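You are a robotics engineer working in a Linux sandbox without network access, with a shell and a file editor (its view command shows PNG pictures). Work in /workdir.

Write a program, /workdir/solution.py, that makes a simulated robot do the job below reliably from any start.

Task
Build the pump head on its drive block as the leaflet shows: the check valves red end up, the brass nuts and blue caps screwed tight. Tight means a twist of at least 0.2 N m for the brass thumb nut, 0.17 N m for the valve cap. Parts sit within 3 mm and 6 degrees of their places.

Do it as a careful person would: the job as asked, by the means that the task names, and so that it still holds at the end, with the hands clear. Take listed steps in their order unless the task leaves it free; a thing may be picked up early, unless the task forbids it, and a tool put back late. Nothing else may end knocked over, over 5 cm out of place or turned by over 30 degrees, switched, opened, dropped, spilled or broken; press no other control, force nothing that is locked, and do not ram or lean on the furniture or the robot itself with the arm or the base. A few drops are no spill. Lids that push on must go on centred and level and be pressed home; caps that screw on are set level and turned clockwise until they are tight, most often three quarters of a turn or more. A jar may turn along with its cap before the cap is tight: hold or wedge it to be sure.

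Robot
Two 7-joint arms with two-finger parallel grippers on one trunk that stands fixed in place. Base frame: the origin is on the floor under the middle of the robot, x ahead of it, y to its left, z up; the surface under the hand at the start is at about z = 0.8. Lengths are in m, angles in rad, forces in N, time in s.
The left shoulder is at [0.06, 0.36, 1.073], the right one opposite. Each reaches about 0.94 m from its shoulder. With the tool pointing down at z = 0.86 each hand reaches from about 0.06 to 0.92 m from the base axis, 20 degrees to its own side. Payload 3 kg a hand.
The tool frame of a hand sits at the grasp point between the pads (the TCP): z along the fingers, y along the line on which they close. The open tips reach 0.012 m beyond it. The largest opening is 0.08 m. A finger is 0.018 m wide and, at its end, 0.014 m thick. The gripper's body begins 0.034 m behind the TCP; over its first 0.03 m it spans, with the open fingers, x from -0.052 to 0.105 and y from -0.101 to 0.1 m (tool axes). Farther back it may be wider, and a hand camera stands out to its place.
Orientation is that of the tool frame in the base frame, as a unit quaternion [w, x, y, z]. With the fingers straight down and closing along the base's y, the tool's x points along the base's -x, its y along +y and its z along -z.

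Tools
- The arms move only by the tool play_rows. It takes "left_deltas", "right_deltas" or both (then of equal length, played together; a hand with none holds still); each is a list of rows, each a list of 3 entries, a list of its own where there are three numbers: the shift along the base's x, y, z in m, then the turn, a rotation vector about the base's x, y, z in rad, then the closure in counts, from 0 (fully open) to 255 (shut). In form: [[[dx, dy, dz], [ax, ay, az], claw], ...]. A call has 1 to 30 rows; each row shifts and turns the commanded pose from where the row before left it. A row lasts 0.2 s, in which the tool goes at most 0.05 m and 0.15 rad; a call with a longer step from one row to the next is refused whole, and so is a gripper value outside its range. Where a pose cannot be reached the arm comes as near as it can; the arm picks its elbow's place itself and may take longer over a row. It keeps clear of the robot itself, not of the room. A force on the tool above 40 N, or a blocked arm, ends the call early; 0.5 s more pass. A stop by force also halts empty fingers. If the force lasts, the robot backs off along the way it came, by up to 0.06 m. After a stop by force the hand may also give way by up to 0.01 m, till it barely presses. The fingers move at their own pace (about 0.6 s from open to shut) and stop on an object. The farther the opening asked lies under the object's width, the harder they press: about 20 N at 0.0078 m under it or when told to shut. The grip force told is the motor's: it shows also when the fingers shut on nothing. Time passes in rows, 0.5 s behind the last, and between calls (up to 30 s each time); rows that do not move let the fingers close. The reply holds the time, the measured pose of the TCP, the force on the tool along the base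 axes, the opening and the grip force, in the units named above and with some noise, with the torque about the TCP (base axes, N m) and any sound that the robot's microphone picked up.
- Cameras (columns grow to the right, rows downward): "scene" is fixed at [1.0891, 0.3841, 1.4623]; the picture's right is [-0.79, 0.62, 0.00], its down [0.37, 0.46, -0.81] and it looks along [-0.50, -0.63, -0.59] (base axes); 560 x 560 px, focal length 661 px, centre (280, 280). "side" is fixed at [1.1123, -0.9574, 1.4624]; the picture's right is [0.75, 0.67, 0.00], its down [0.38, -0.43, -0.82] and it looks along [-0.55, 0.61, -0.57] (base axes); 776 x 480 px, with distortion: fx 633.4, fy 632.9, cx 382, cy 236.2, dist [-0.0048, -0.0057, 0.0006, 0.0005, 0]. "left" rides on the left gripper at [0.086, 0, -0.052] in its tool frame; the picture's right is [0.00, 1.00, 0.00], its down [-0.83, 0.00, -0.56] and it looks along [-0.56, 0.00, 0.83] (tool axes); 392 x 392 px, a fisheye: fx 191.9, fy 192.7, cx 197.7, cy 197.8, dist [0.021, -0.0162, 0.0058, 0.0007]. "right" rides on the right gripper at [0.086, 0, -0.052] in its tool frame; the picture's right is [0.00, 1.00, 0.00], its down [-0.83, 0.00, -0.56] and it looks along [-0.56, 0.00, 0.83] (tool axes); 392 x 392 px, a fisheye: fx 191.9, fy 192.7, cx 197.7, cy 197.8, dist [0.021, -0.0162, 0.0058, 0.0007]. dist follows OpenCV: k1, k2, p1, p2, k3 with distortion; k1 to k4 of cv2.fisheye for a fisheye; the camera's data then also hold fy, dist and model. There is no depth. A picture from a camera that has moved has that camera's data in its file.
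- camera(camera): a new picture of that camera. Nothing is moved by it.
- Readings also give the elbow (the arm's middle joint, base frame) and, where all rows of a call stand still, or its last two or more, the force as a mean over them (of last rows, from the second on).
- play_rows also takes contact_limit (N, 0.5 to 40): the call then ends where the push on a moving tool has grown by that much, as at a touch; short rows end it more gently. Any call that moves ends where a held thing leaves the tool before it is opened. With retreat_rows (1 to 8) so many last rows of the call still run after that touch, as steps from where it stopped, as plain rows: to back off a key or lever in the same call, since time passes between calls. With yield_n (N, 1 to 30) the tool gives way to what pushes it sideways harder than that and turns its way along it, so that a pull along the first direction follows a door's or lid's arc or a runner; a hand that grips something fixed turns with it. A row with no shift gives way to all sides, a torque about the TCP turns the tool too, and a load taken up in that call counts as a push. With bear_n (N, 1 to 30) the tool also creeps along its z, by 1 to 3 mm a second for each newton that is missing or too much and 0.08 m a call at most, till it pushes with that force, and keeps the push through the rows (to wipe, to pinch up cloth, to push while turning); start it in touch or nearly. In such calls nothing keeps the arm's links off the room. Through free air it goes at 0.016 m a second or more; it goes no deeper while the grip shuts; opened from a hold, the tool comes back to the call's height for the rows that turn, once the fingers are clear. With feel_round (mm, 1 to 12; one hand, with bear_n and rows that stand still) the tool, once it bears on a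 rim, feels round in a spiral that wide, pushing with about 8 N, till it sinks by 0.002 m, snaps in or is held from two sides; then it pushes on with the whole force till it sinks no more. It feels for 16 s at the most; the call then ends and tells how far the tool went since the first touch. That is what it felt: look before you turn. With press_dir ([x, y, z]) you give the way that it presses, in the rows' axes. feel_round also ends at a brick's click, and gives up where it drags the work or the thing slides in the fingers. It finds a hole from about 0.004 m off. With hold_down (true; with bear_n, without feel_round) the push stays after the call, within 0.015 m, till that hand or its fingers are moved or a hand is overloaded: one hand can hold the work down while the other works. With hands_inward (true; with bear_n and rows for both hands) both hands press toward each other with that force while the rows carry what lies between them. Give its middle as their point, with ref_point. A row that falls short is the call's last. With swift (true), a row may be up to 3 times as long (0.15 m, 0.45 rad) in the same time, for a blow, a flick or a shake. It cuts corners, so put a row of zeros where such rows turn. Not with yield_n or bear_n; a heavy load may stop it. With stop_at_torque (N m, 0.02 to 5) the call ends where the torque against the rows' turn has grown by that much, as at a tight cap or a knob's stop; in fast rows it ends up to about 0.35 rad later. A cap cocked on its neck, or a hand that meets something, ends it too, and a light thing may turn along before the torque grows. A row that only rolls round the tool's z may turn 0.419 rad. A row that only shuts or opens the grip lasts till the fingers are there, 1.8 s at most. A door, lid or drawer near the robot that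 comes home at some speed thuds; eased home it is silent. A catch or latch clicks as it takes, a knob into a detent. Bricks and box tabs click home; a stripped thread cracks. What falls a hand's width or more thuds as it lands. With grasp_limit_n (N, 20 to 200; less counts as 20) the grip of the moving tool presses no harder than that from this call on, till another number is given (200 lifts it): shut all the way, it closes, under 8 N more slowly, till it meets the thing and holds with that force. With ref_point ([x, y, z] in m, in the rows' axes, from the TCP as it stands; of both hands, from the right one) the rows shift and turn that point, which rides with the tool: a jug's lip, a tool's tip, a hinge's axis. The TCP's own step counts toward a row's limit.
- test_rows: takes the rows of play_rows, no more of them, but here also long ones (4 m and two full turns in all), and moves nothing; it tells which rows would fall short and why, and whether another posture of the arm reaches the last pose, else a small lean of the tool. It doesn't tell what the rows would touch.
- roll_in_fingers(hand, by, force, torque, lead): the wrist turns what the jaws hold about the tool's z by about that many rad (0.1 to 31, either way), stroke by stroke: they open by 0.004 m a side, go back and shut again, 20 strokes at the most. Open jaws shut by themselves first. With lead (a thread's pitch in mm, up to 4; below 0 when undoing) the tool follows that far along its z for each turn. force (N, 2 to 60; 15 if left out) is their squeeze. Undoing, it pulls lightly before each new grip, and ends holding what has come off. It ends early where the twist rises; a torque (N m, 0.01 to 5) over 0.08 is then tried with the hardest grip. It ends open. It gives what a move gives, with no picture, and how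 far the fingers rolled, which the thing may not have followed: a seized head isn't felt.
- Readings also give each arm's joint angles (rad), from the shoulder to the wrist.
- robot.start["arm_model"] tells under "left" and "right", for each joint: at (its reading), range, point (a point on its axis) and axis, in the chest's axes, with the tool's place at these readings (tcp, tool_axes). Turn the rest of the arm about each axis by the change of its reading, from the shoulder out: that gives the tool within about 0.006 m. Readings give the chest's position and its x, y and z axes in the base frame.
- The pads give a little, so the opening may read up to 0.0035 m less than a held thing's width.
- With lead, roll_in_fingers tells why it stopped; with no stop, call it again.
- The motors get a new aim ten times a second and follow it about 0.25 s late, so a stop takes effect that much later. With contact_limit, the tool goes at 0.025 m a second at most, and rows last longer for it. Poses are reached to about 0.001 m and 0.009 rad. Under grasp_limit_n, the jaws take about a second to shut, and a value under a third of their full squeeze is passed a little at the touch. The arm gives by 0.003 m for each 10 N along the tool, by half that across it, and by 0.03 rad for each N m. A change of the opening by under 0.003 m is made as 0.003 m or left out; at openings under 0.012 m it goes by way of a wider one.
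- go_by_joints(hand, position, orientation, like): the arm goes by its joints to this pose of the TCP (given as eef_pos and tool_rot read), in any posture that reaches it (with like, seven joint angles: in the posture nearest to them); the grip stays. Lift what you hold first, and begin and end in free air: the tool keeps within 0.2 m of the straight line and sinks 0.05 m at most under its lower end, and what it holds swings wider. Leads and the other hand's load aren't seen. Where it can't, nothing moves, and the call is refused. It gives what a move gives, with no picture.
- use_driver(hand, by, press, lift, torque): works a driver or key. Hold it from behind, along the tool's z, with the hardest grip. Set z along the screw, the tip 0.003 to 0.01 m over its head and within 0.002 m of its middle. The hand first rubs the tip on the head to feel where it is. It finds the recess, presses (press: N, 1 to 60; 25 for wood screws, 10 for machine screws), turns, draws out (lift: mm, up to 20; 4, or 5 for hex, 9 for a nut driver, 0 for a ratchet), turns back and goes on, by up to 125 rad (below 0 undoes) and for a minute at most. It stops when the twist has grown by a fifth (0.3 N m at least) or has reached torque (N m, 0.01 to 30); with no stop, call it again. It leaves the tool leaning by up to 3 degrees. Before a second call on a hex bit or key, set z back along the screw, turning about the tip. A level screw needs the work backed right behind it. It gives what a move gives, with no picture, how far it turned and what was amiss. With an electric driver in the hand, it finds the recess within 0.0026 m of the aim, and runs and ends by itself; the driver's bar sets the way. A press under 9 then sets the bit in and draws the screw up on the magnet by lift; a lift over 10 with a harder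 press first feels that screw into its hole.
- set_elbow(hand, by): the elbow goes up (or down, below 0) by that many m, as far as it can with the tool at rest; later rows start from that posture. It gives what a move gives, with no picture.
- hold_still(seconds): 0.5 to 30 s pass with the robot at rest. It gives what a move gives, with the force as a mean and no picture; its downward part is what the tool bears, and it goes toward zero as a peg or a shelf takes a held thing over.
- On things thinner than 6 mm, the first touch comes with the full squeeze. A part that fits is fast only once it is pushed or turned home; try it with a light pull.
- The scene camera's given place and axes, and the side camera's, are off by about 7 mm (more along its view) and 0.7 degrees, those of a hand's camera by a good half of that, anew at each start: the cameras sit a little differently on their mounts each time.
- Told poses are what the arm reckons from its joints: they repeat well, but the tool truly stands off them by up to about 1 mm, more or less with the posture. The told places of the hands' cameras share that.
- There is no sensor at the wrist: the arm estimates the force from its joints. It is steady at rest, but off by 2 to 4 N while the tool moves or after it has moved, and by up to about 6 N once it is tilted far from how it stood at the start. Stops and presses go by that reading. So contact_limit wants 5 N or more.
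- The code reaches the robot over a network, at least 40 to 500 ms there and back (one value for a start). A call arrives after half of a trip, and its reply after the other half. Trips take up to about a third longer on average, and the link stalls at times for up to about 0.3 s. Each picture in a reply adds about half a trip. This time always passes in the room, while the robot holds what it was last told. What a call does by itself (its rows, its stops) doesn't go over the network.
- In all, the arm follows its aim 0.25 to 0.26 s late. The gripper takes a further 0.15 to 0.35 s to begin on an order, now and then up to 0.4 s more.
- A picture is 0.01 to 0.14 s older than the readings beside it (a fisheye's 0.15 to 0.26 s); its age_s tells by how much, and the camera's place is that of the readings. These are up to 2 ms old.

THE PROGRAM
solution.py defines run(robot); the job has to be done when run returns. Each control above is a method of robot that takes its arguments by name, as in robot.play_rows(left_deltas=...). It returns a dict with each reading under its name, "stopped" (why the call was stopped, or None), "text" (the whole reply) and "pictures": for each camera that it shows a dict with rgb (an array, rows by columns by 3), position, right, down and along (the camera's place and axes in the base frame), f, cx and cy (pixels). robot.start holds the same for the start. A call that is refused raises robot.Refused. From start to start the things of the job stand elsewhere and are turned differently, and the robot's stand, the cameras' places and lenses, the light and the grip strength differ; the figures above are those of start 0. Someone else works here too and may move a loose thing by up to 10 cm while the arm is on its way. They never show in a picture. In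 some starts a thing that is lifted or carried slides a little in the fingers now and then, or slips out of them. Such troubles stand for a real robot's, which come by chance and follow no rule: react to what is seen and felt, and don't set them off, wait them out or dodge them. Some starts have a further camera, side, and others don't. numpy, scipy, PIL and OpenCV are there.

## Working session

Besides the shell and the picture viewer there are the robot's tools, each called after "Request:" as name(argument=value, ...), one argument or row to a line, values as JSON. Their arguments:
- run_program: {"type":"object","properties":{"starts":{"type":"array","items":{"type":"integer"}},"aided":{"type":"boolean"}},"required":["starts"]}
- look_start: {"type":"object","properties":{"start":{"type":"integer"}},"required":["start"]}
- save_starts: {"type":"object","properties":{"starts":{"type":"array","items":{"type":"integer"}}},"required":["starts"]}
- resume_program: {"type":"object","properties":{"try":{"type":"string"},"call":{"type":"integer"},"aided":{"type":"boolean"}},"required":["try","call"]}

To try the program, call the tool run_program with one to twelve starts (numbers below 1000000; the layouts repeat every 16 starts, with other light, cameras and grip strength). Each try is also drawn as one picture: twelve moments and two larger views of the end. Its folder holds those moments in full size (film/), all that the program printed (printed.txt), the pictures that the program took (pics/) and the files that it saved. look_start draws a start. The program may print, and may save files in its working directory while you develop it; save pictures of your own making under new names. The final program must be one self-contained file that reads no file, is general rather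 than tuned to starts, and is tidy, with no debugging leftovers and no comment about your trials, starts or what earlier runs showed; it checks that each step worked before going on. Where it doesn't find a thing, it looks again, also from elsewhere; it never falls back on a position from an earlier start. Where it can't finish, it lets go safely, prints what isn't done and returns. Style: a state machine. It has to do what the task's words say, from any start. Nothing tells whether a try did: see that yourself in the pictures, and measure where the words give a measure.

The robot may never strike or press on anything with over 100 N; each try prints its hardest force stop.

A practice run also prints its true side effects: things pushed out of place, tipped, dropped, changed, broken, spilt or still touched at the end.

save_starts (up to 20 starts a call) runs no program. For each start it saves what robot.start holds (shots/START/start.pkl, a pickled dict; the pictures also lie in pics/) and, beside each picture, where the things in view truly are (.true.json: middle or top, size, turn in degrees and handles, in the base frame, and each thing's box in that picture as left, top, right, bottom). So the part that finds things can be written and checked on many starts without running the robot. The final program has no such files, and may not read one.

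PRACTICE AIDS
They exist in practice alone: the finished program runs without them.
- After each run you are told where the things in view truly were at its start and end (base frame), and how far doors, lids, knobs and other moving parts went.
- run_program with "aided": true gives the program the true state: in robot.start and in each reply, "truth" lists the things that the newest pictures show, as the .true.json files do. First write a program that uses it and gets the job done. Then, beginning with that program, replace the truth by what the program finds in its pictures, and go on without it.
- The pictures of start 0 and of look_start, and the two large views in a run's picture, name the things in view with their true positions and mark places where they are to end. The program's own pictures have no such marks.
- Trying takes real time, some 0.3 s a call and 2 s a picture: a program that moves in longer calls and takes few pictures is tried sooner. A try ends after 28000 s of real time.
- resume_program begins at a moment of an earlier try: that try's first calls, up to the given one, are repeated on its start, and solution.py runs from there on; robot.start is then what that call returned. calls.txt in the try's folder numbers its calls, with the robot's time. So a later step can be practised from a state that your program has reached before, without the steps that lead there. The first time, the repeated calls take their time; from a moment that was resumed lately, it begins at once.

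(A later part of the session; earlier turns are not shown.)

View /workdir/v/sc0.png

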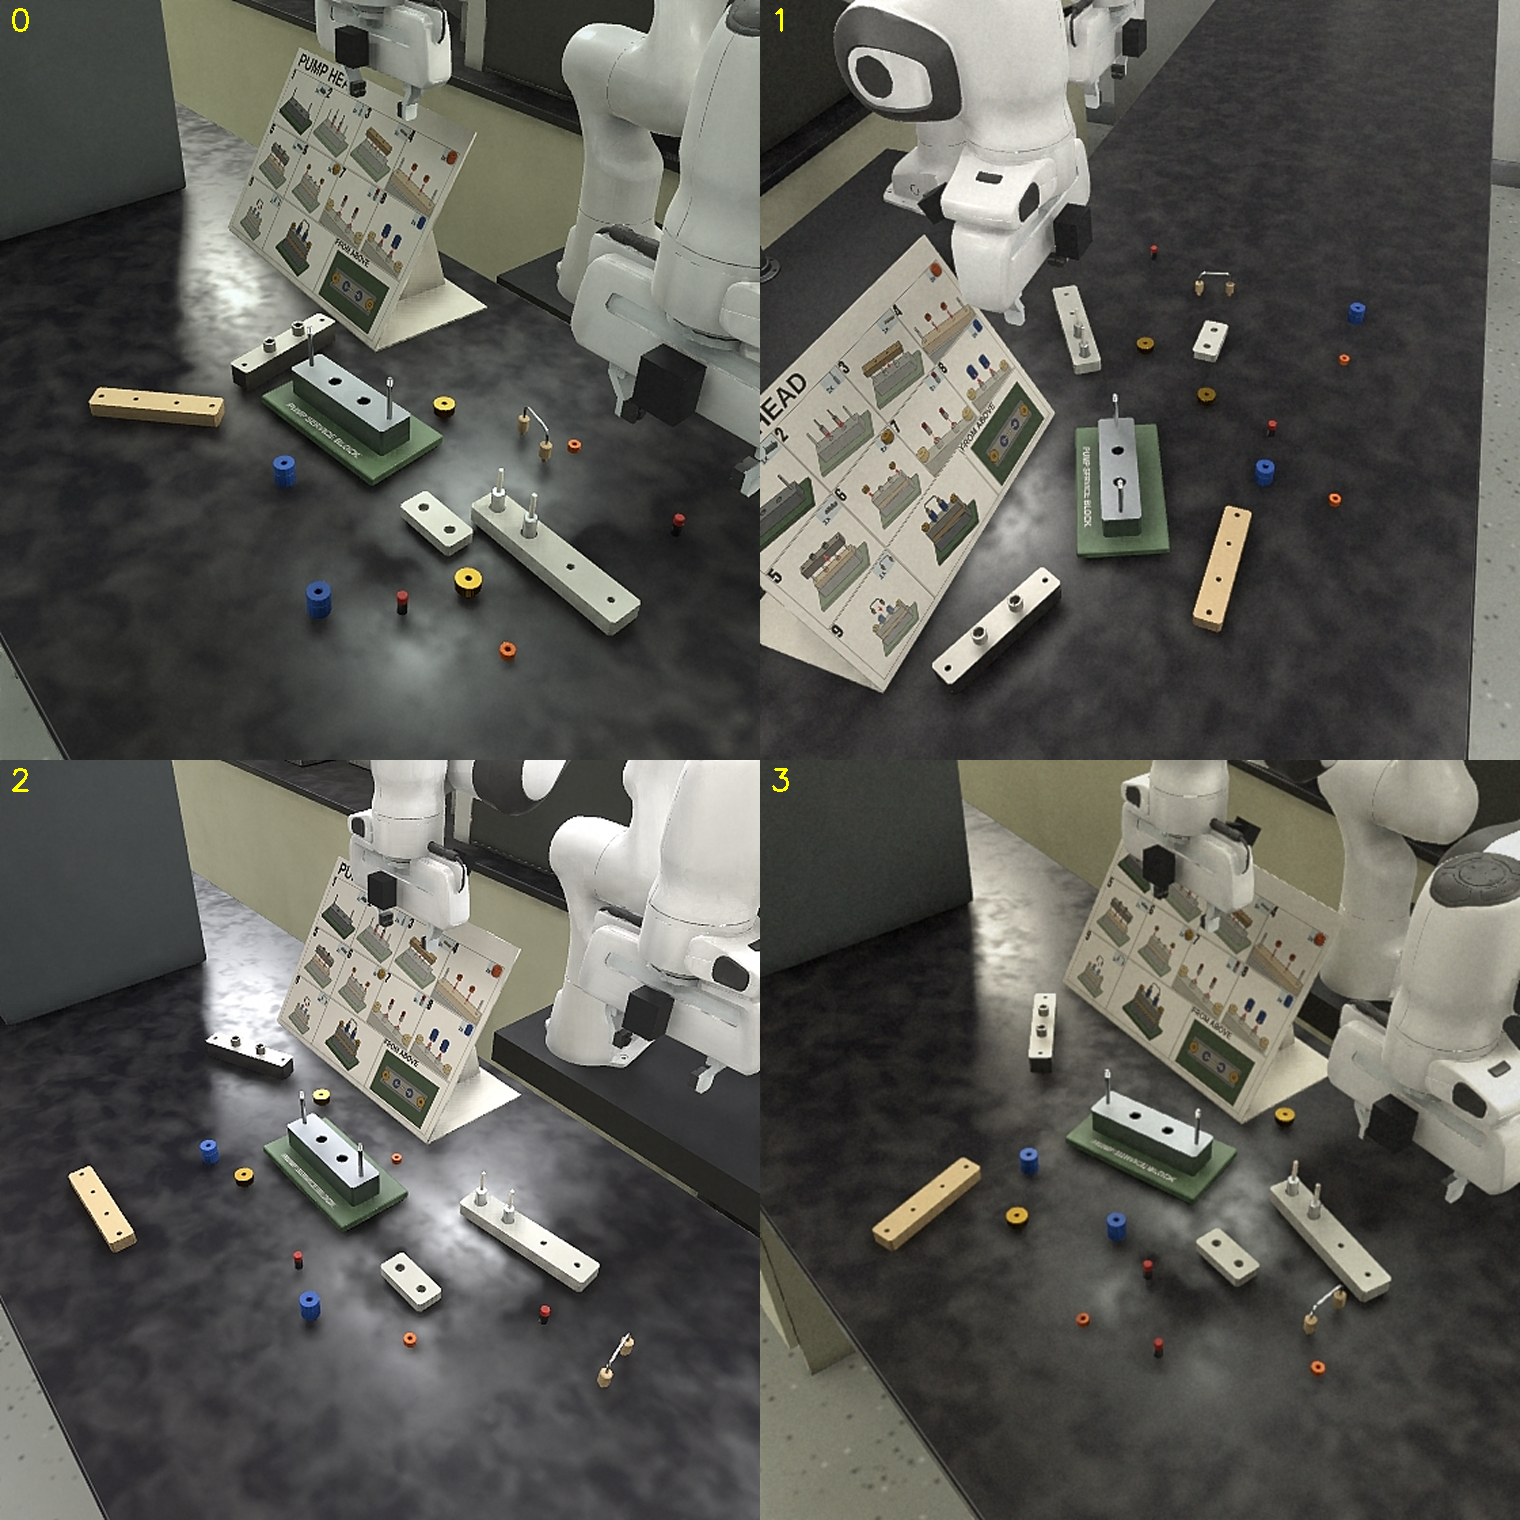

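View /workdir/v/sc1.png

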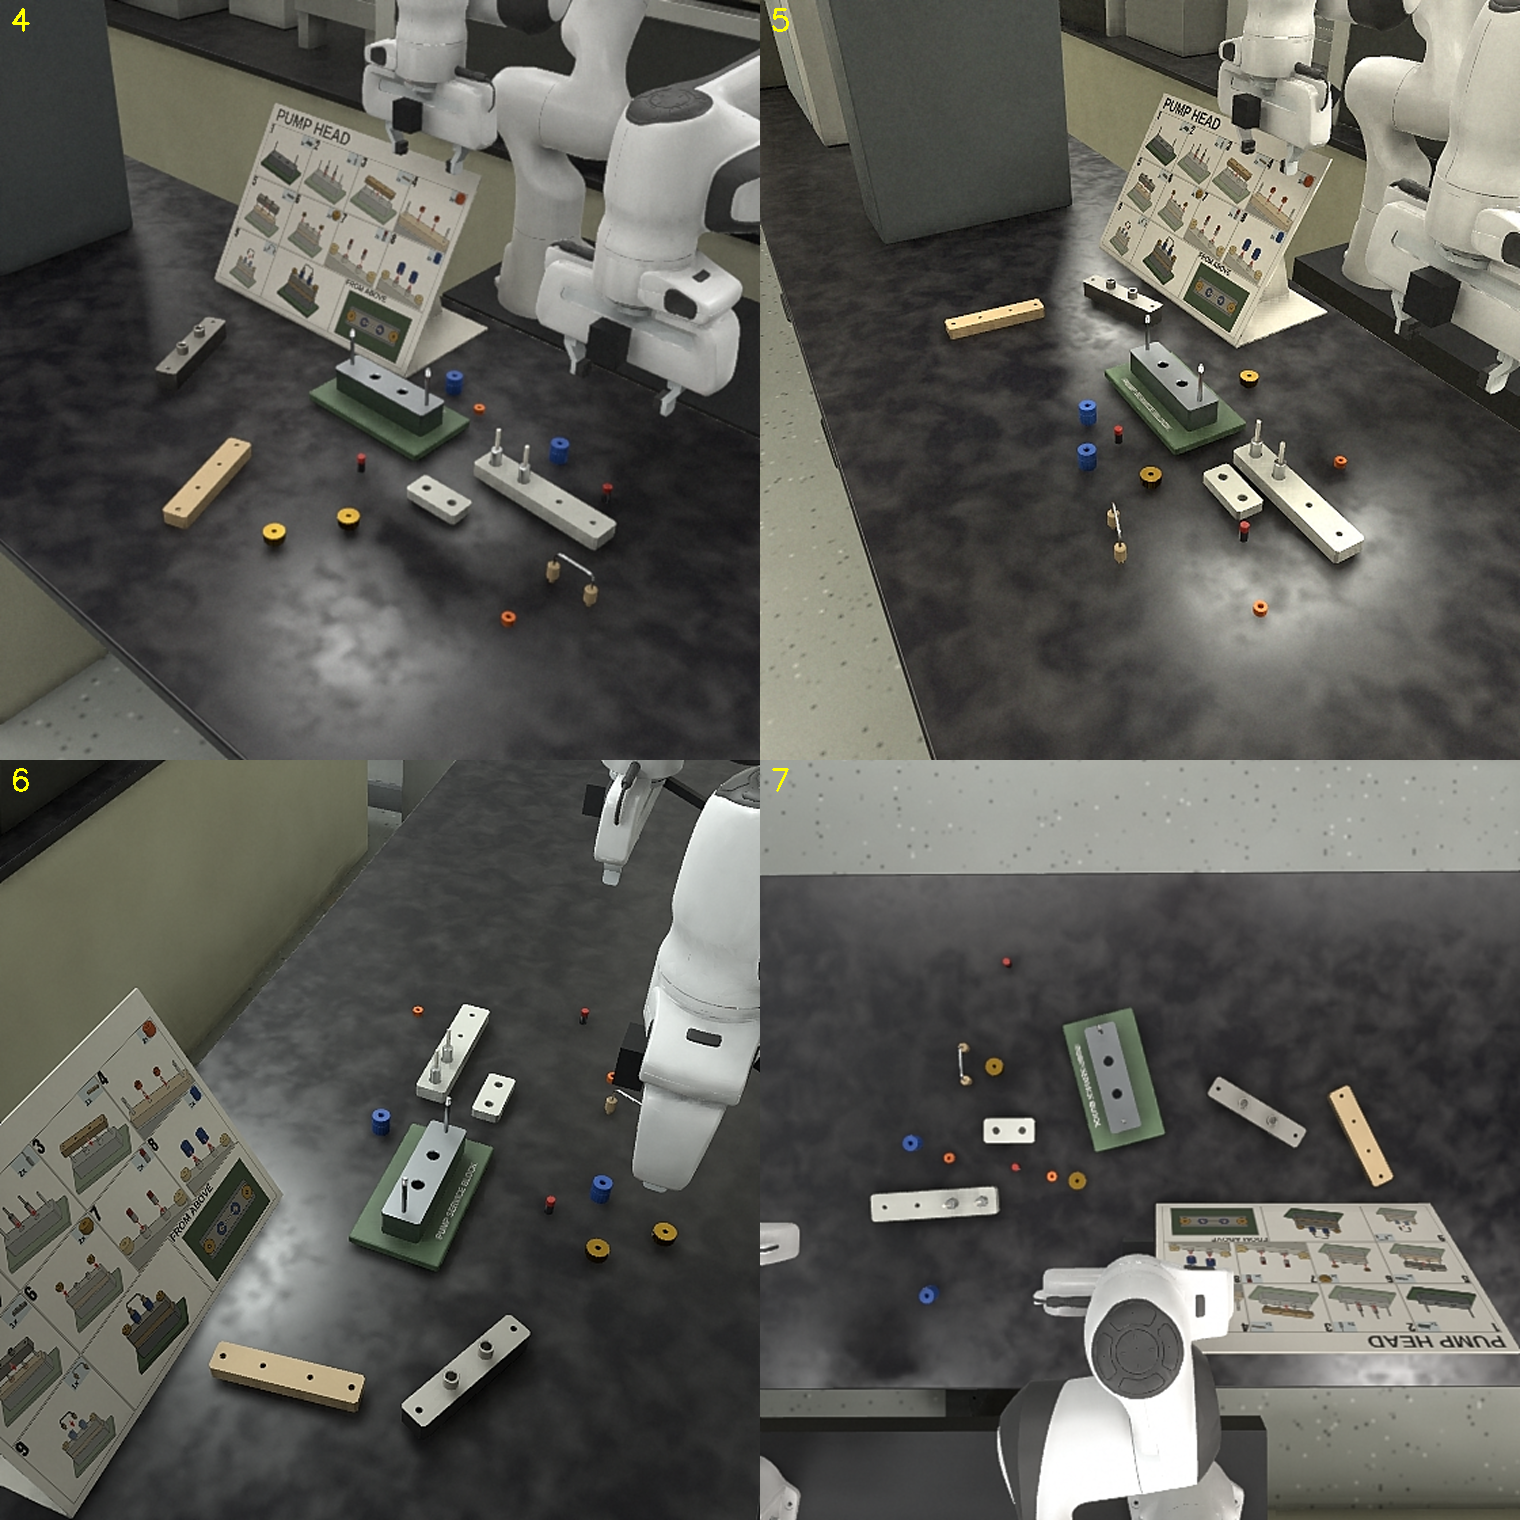

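View /workdir/v/sc2.png

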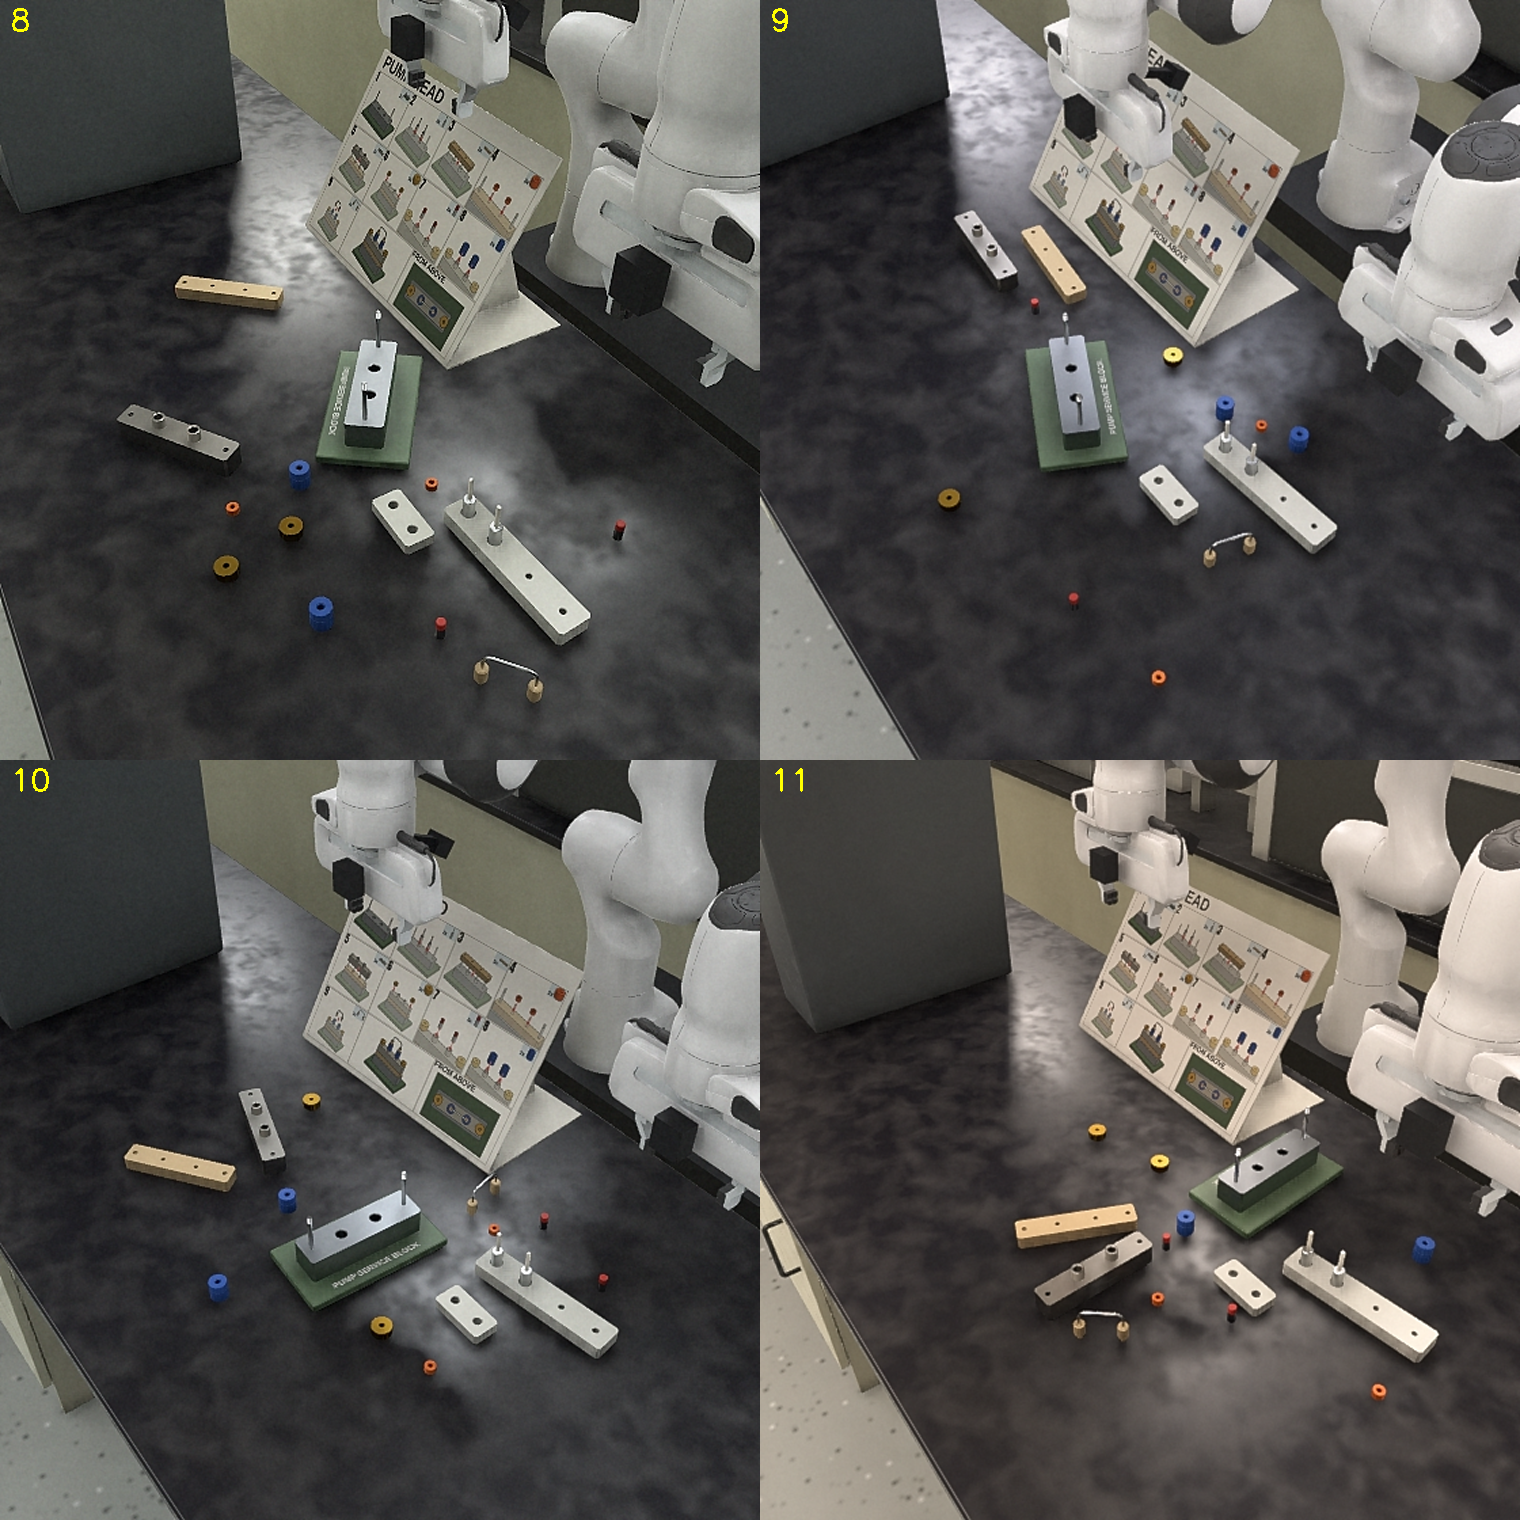

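View /workdir/v/sc3.png

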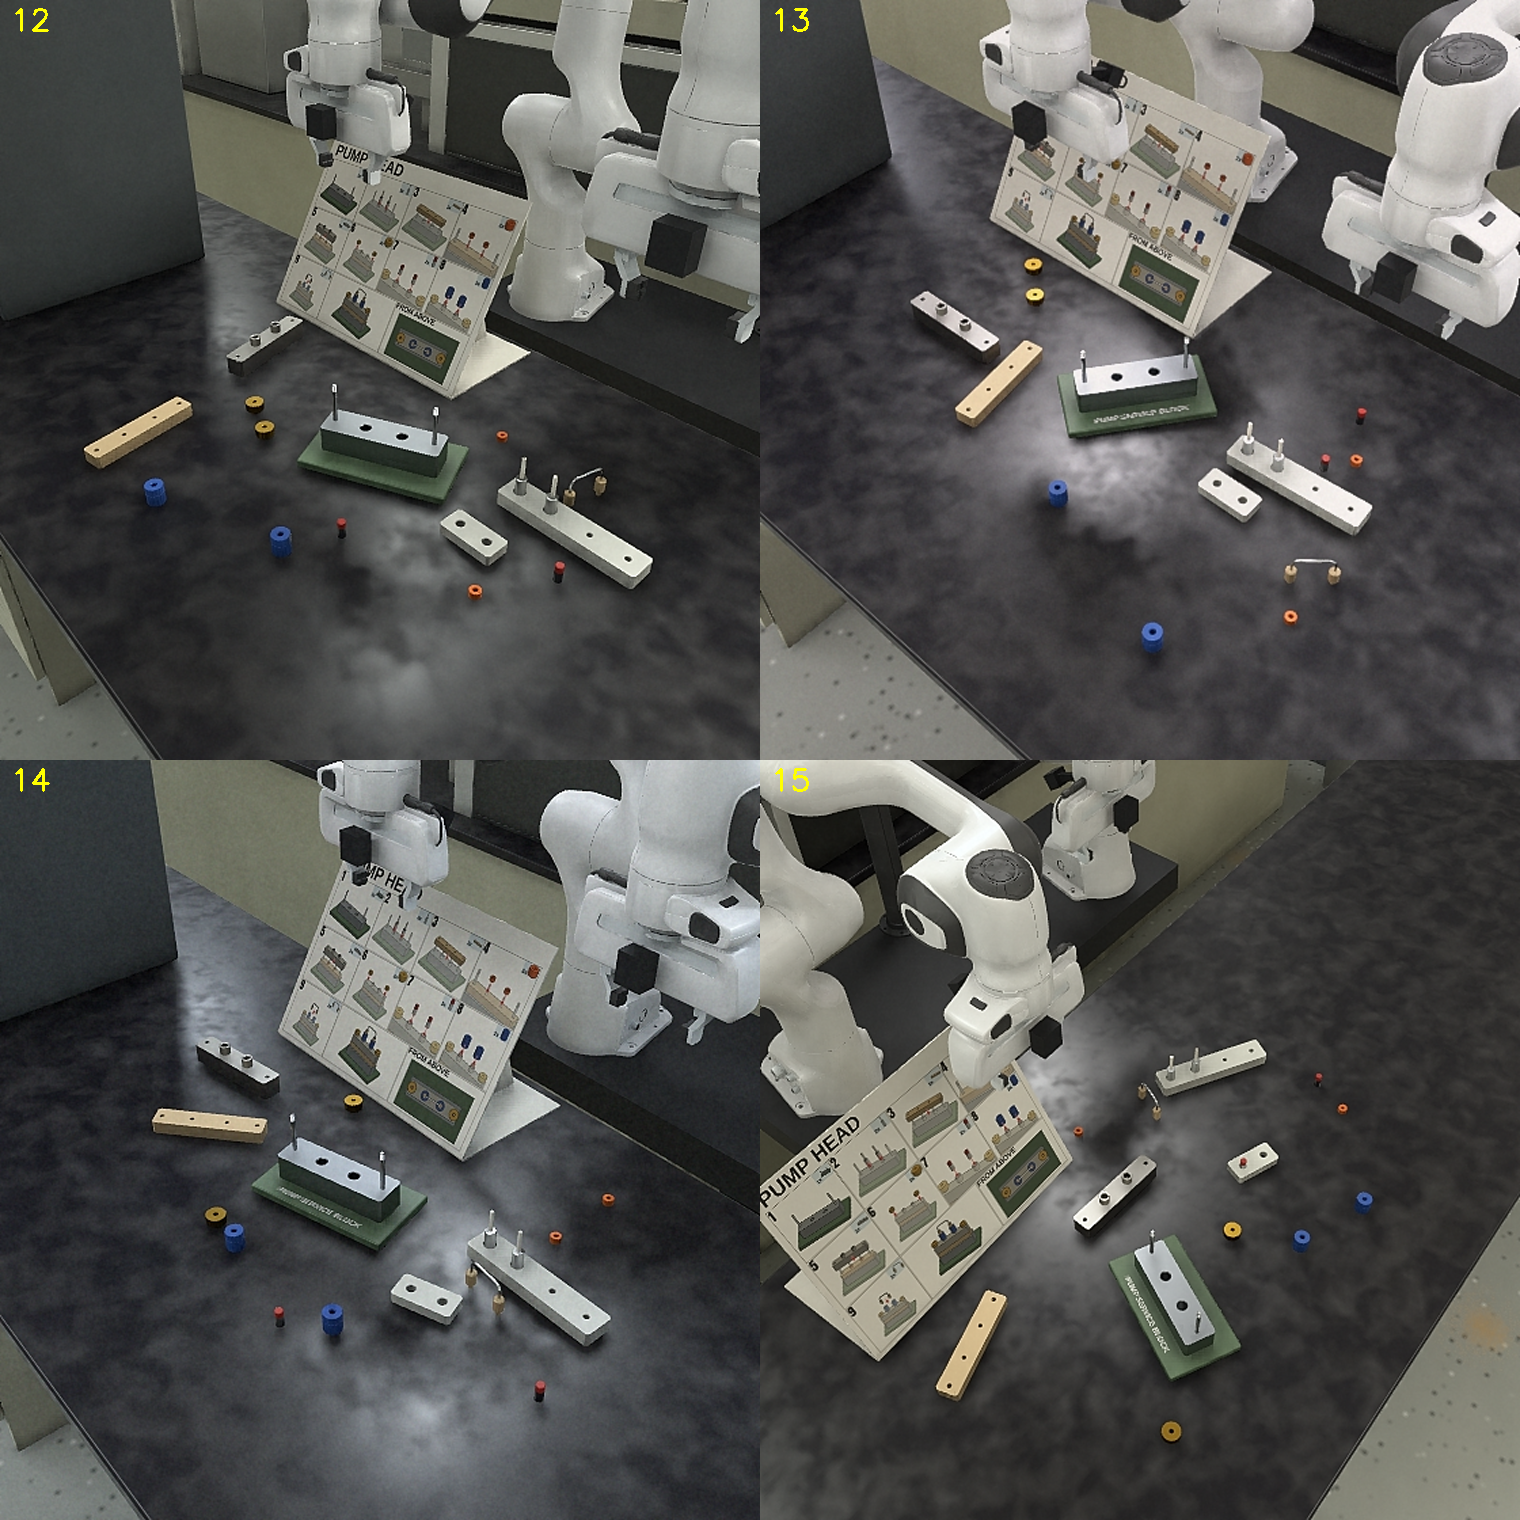

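```bash
cd /workdir; mkdir -p dev; cat > dev/base.py <<'EOF'
import numpy as np, cv2, pickle, math
from scipy.spatial.transform import Rotation as Rot
def Rq(q): return Rot.from_quat([q[1],q[2],q[3],q[0]]).as_matrix()
def qR(R):
    q=Rot.from_matrix(R).as_quat(); return [float(q[3]),float(q[0]),float(q[1]),float(q[2])]
def Rz(a): return Rot.from_rotvec([0,0,a]).as_matrix()
DOWN=np.diag([-1.,1,-1])
def tool(yaw,pitch=0.): return Rz(yaw)@Rot.from_rotvec([0,-pitch,0]).as_matrix()@DOWN
class B:
    def __init__(s,robot):
        s.r=robot; s.last=robot.start; s.claw={'left':0,'right':0}; s.n=0; s.log=[]
    def pose(s,h): return np.array(s.last[h+'_eef_pos']),Rq(s.last[h+'_tool_rot'])
    def call(s,name,**k):
        r=getattr(s.r,name)(**k)
        if 'left_eef_pos' in r: s.last=r
        return r
    def move(s,h,p,R=None,step=0.04,astep=0.14,rv=None,**k):
        p0,R0=s.pose(h); d=np.array(p)-p0
        if rv is None: rv=np.zeros(3) if R is None else Rot.from_matrix(R@R0.T).as_rotvec()
        n=max(1,math.ceil(np.linalg.norm(d)/step),math.ceil(np.linalg.norm(rv)/astep))
        rows=[[list(map(float,d/n)),list(map(float,np.array(rv)/n)),s.claw[h]] for i in range(n)]
        while rows:
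            r=s.call('play_rows',**{h+'_deltas':rows[:30]},**k); rows=rows[30:]
            if r['stopped']: print('stopped',r['stopped']); break
        return r
    def pic(s,c,tag=''):
        r=s.call('camera',camera=c); p=r['pictures'][c]
        s.log.append((tag,c,p,{k:v for k,v in r.items() if k!='pictures'})); return p
    def save(s): pickle.dump(s.log,open('log.pkl','wb'))
EOF
cat dev/base.py > solution.py; cat >> solution.py <<'EOF'
import time
def run(robot):
    b=B(robot); h='right'
    print([m for m in dir(robot) if not m.startswith('_')])
    r=b.move(h,[0.6,-0.45,1.13]); print(r['text'], list(r), list(r['pictures']))
    r=b.move(h,[0.62,-0.5,1.1],rv=np.array([0,0,math.pi])); print(r['text'])
    R=tool(math.pi,0.45)
    camoff=R@np.array([0.086,0,-0.052])
    for z,x in ((1.0,0.385),(0.94,0.42),(0.885,0.45)):
      for y in (-0.72,-0.63,-0.54,-0.45):
        c=np.array([x,y,z])+0.155*np.array([0.86,0,0.51])
        p=c-camoff
        r=b.move(h,p,R); print(p,r[h+'_eef_pos'],r[h+'_joint angles'],r['time_s'],list(r['pictures']))
        t=time.time(); b.pic(h,'leaf'); print(time.time()-t)
    r=b.pic('scene')
    print(b.log[-1][3]['text'])
    b.save()
EOF
```

```text
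(no output)
```

Request:
run_program(
  starts=[4],
)

```text
start 4: the program ran to its end; ended at 31 s after 27 calls; force stops 0; side effects: none; picture: runs/002_start4/film.png
truly, at the start (base frame, m): pump drive block middle [0.555, -0.261, 0.852], turned -91.0 degrees; wash plate middle [0.821, -0.315, 0.809], turned -161.0 degrees; pump head middle [0.654, -0.557, 0.821], turned 23.0 degrees; piston middle [0.559, -0.075, 0.839], turned 86.0 degrees; piston seal middle [0.465, -0.174, 0.804], turned -35.0 degrees; check valve middle [0.668, -0.202, 0.812], turned 37.0 degrees; piston middle [0.562, -0.03, 0.839], turned 86.0 degrees; piston seal middle [0.744, 0.087, 0.804], turned -83.0 degrees; check valve middle [0.504, 0.053, 0.812], turned 88.0 degrees; link capillary middle [0.663, 0.11, 0.823], turned -92.0 degrees; brass thumb nut middle [0.754, -0.141, 0.808], turned 75.0 degrees; valve cap middle [0.449, -0.233, 0.813], turned 165.0 degrees; brass thumb nut middle [0.832, -0.184, 0.808], turned 8.0 degrees; valve cap middle [0.475, -0.037, 0.813], turned -94.0 degrees; piston holder middle [0.564, 0.0, 0.81], turned 86.0 degrees; leaflet middle [0.381, -0.512, 0.933], turned 90.0 degrees
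truly, at the end (base frame, m): pump drive block middle [0.555, -0.261, 0.852], turned -91.0 degrees; wash plate middle [0.821, -0.315, 0.809], turned -161.0 degrees; pump head middle [0.654, -0.557, 0.821], turned 23.0 degrees; piston middle [0.559, -0.075, 0.839], turned 86.0 degrees; piston seal middle [0.465, -0.174, 0.804], turned -35.0 degrees; check valve middle [0.668, -0.202, 0.812], turned 37.0 degrees; piston middle [0.562, -0.03, 0.839], turned 86.0 degrees; piston seal middle [0.744, 0.087, 0.804], turned -83.0 degrees; check valve middle [0.504, 0.053, 0.812], turned 88.0 degrees; link capillary middle [0.663, 0.11, 0.823], turned -92.0 degrees; brass thumb nut middle [0.754, -0.141, 0.808], turned 75.0 degrees; valve cap middle [0.449, -0.233, 0.813], turned 165.0 degrees; brass thumb nut middle [0.832, -0.184, 0.808], turned 8.0 degrees; valve cap middle [0.475, -0.037, 0.813], turned -94.0 degrees; leaflet middle [0.381, -0.512, 0.933], turned 90.0 degrees; piston holder middle [0.564, 0.0, 0.81], turned 86.0 degrees
time_s: 7.2
left_eef_pos: [0.6173, 0.1061, 1.0556]
left_tool_rot: [0.0, 0.0, 1.0, 0.0]
left_force: [-0.2, 1.1, -0.2]
left_ft_torque: [-0.11, 0.0, -0.04]
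left_grip_width: 0.08
left_gripper_force: 0.1
left_joint angles: [0.34, 0.206, 0.093, 1.841, -0.021, 1.094, 0.442]
left_elbow: [0.1941, 0.3041, 1.3649]
right_eef_pos: [0.6208, -0.5004, 1.0997]
right_tool_rot: [0.0, 1.0, -0.001, 0.0]
right_force: [0.6, -0.3, 1.0]
right_ft_torque: [-0.07, 0.13, 0.04]
right_grip_width: 0.08
right_gripper_force: 0.1
right_joint angles: [-0.14, 0.072, -0.108, 1.906, 0.007, 1.166, -3.389]
right_elbow: [0.1618, -0.383, 1.382]
right joints allow a turn about the tool's z of: [5.411, -0.175]
chest position: [0.0001, -0.0, 1.0731]
chest axes: [[1.0, 0.0, 0.0], [0.0, 1.0, 0.0], [0.0, 0.0, 1.0]]
[ 0.41824334 -0.72        1.06963379] [0.4185, -0.7193, 1.071] [-1.662, 0.169, 1.038, 1.922, -0.401, 1.524, -3.639] 10.4 []
0.7522895336151123
[ 0.41824334 -0.63        1.06963379] [0.4186, -0.6306, 1.068] [-2.307, 0.234, 1.834, 2.094, -0.403, 1.55, -3.457] 12.3 []
0.560509443283081
[ 0.41824334 -0.54        1.06963379] [0.4176, -0.5409, 1.0692] [-2.335, 0.422, 2.065, 2.22, -0.435, 1.604, -3.206] 13.9 []
0.4465463161468506
[ 0.41824334 -0.45        1.06963379] [0.4183, -0.4493, 1.0697] [-2.293, 0.45, 2.201, 2.292, -0.34, 1.611, -3.033] 15.5 []
0.516930103302002
[ 0.45324334 -0.72        1.00963379] [0.4529, -0.7205, 1.0102] [-1.66, 0.494, 1.161, 1.864, -0.628, 1.55, -3.416] 18.1 []
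0.589756965637207
[ 0.45324334 -0.63        1.00963379] [0.4536, -0.6298, 1.0086] [-1.775, 0.34, 1.347, 2.068, -0.492, 1.466, -3.339] 19.7 []
0.49272942543029785
[ 0.45324334 -0.54        1.00963379] [0.4533, -0.5401, 1.0095] [-1.976, 0.237, 1.665, 2.203, -0.349, 1.429, -3.264] 21.5 []
0.4893159866333008
[ 0.45324334 -0.45        1.00963379] [0.4531, -0.4503, 1.0096] [-2.023, 0.297, 1.888, 2.281, -0.307, 1.433, -3.081] 23.1 []
0.5948796272277832
[ 0.48324334 -0.72        0.95463379] [0.4836, -0.7197, 0.9553] [-1.48, 0.609, 1.012, 1.812, -0.691, 1.497, -3.355] 25.6 []
0.5125586986541748
[ 0.48324334 -0.63        0.95463379] [0.4832, -0.6303, 0.9537] [-1.525, 0.499, 1.136, 2.012, -0.604, 1.426, -3.232] 27.2 []
0.49981236457824707
[ 0.48324334 -0.54        0.95463379] [0.4828, -0.5401, 0.955] [-1.548, 0.412, 1.274, 2.152, -0.499, 1.374, -3.124] 28.9 []
0.5903873443603516
[ 0.48324334 -0.45        0.95463379] [0.4835, -0.4497, 0.955] [-1.503, 0.367, 1.377, 2.231, -0.393, 1.344, -3.007] 30.6 []
0.44133424758911133
taken
```

```bash
cd /workdir; ls runs/002_start4 runs/002_start4/*/; head -30 runs/002_start4/printed.txt; cat runs/002_start4/calls.txt | head; python3 -c "
import pickle,cv2,numpy as np
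L=pickle.load(open('runs/002_start4/log.pkl','rb'))
ims=[]
for t,c,p,r in L[:12]:
    K=np.array([[p['f'],0,p['cx']],[0,p['fy'],p['cy']],[0,0,1]])
    N=np.array([[520,0,250],[0,520,230],[0,0,1.]])
    m1,m2=cv2.fisheye.initUndistortRectifyMap(K,p['dist'],np.eye(3),N,(500,460),cv2.CV_32FC1)
    ims.append(cv2.remap(p['rgb'][...,::-1],m1,m2,cv2.INTER_CUBIC))
cv2.imwrite('v/a.png',np.vstack([np.hstack(ims[i:i+4]) for i in (0,4,8)]))
"
```

```text
runs/002_start4:
calls.txt
film
film.png
log.pkl
pics
printed.txt
solution.py

runs/002_start4/film/:
00_0s.png
01_7s.png
02_7s.png
03_12s.png
04_18s.png
05_18s.png
06_23s.png
07_23s.png
08_29s.png
09_31s.png
10_31s.png
11_31s.png

runs/002_start4/pics/:
000_left.json
000_left.png
000_right.json
000_right.png
000_scene.json
000_scene.png
000_side.json
000_side.png
005_right.json
005_right.png
008_right.json
008_right.png
010_right.json
010_right.png
012_right.json
012_right.png
015_right.json
015_right.png
017_right.json
017_right.png
019_right.json
019_right.png
022_right.json
022_right.png
024_right.json
024_right.png
026_right.json
026_right.png
029_right.json
029_right.png
031_right.json
031_right.png
032_scene.json
032_scene.png
['Refused', 'start']
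time_s: 1.9
left_eef_pos: [0.6171, 0.1062, 1.0557]
left_tool_rot: [0.001, 0.0, 1.0, 0.0]
left_force: [-0.3, 1.4, 0.2]
left_ft_torque: [-0.09, 0.0, -0.03]
left_grip_width: 0.08
left_gripper_force: 0.2
left_joint angles: [0.34, 0.206, 0.093, 1.841, -0.023, 1.093, 0.442]
left_elbow: [0.1941, 0.3041, 1.3649]
right_eef_pos: [0.6004, -0.4499, 1.1299]
right_tool_rot: [0.0, 0.002, 1.0, 0.003]
right_force: [-0.2, -1.0, 0.8]
right_ft_torque: [0.16, 0.08, 0.02]
right_grip_width: 0.08
right_gripper_force: 0.0
right_joint angles: [-0.072, -0.035, -0.094, 1.958, 0.002, 1.22, -0.162]
right_elbow: [0.1301, -0.373, 1.392]
right joints allow a turn about the tool's z of: [2.094, -3.491]
chest position: [-0.0001, 0.0002, 1.0731]
chest axes: [[1.0, 0.0, 0.0002], [0.0, 1.0, -0.0002], [-0.0002, 0.0002, 1.0]] ['stopped', 'text', 'time_s', 'left_eef_pos', 'left_tool_rot', 'left_force', 'left_ft_torque', 'left_grip_width', 'left_gripper_force', 'left_joint angles', 'left_elbow', 'right_eef_pos', 'right_tool_rot', 'right_force', 'right_ft_torque', 'right_grip_width', 'right_gripper_force', 'right_joint angles', 'right_elbow', "right joints allow a turn about the tool's z of", 'chest position', 'chest axes', 'pictures'] []
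time_s: 7.2
left_eef_pos: [0.6173, 0.1061, 1.0556]
left_tool_rot: [0.0, 0.0, 1.0, 0.0]
left_force: [-0.2, 1.1, -0.2]
left_ft_torque: [-0.11, 0.0, -0.04]
left_grip_width: 0.08
left_gripper_force: 0.1
left_joint angles: [0.34, 0.206, 0.093, 1.841, -0.021, 1.094, 0.442]
left_elbow: [0.1941, 0.3041, 1.3649]
1 1.9 s play_rows
2 7.2 s play_rows
3 10.4 s play_rows
4 10.6 s camera
5 12.3 s play_rows
6 12.5 s camera
7 13.9 s play_rows
8 14.1 s camera
9 15.5 s play_rows
10 15.8 s camera
```

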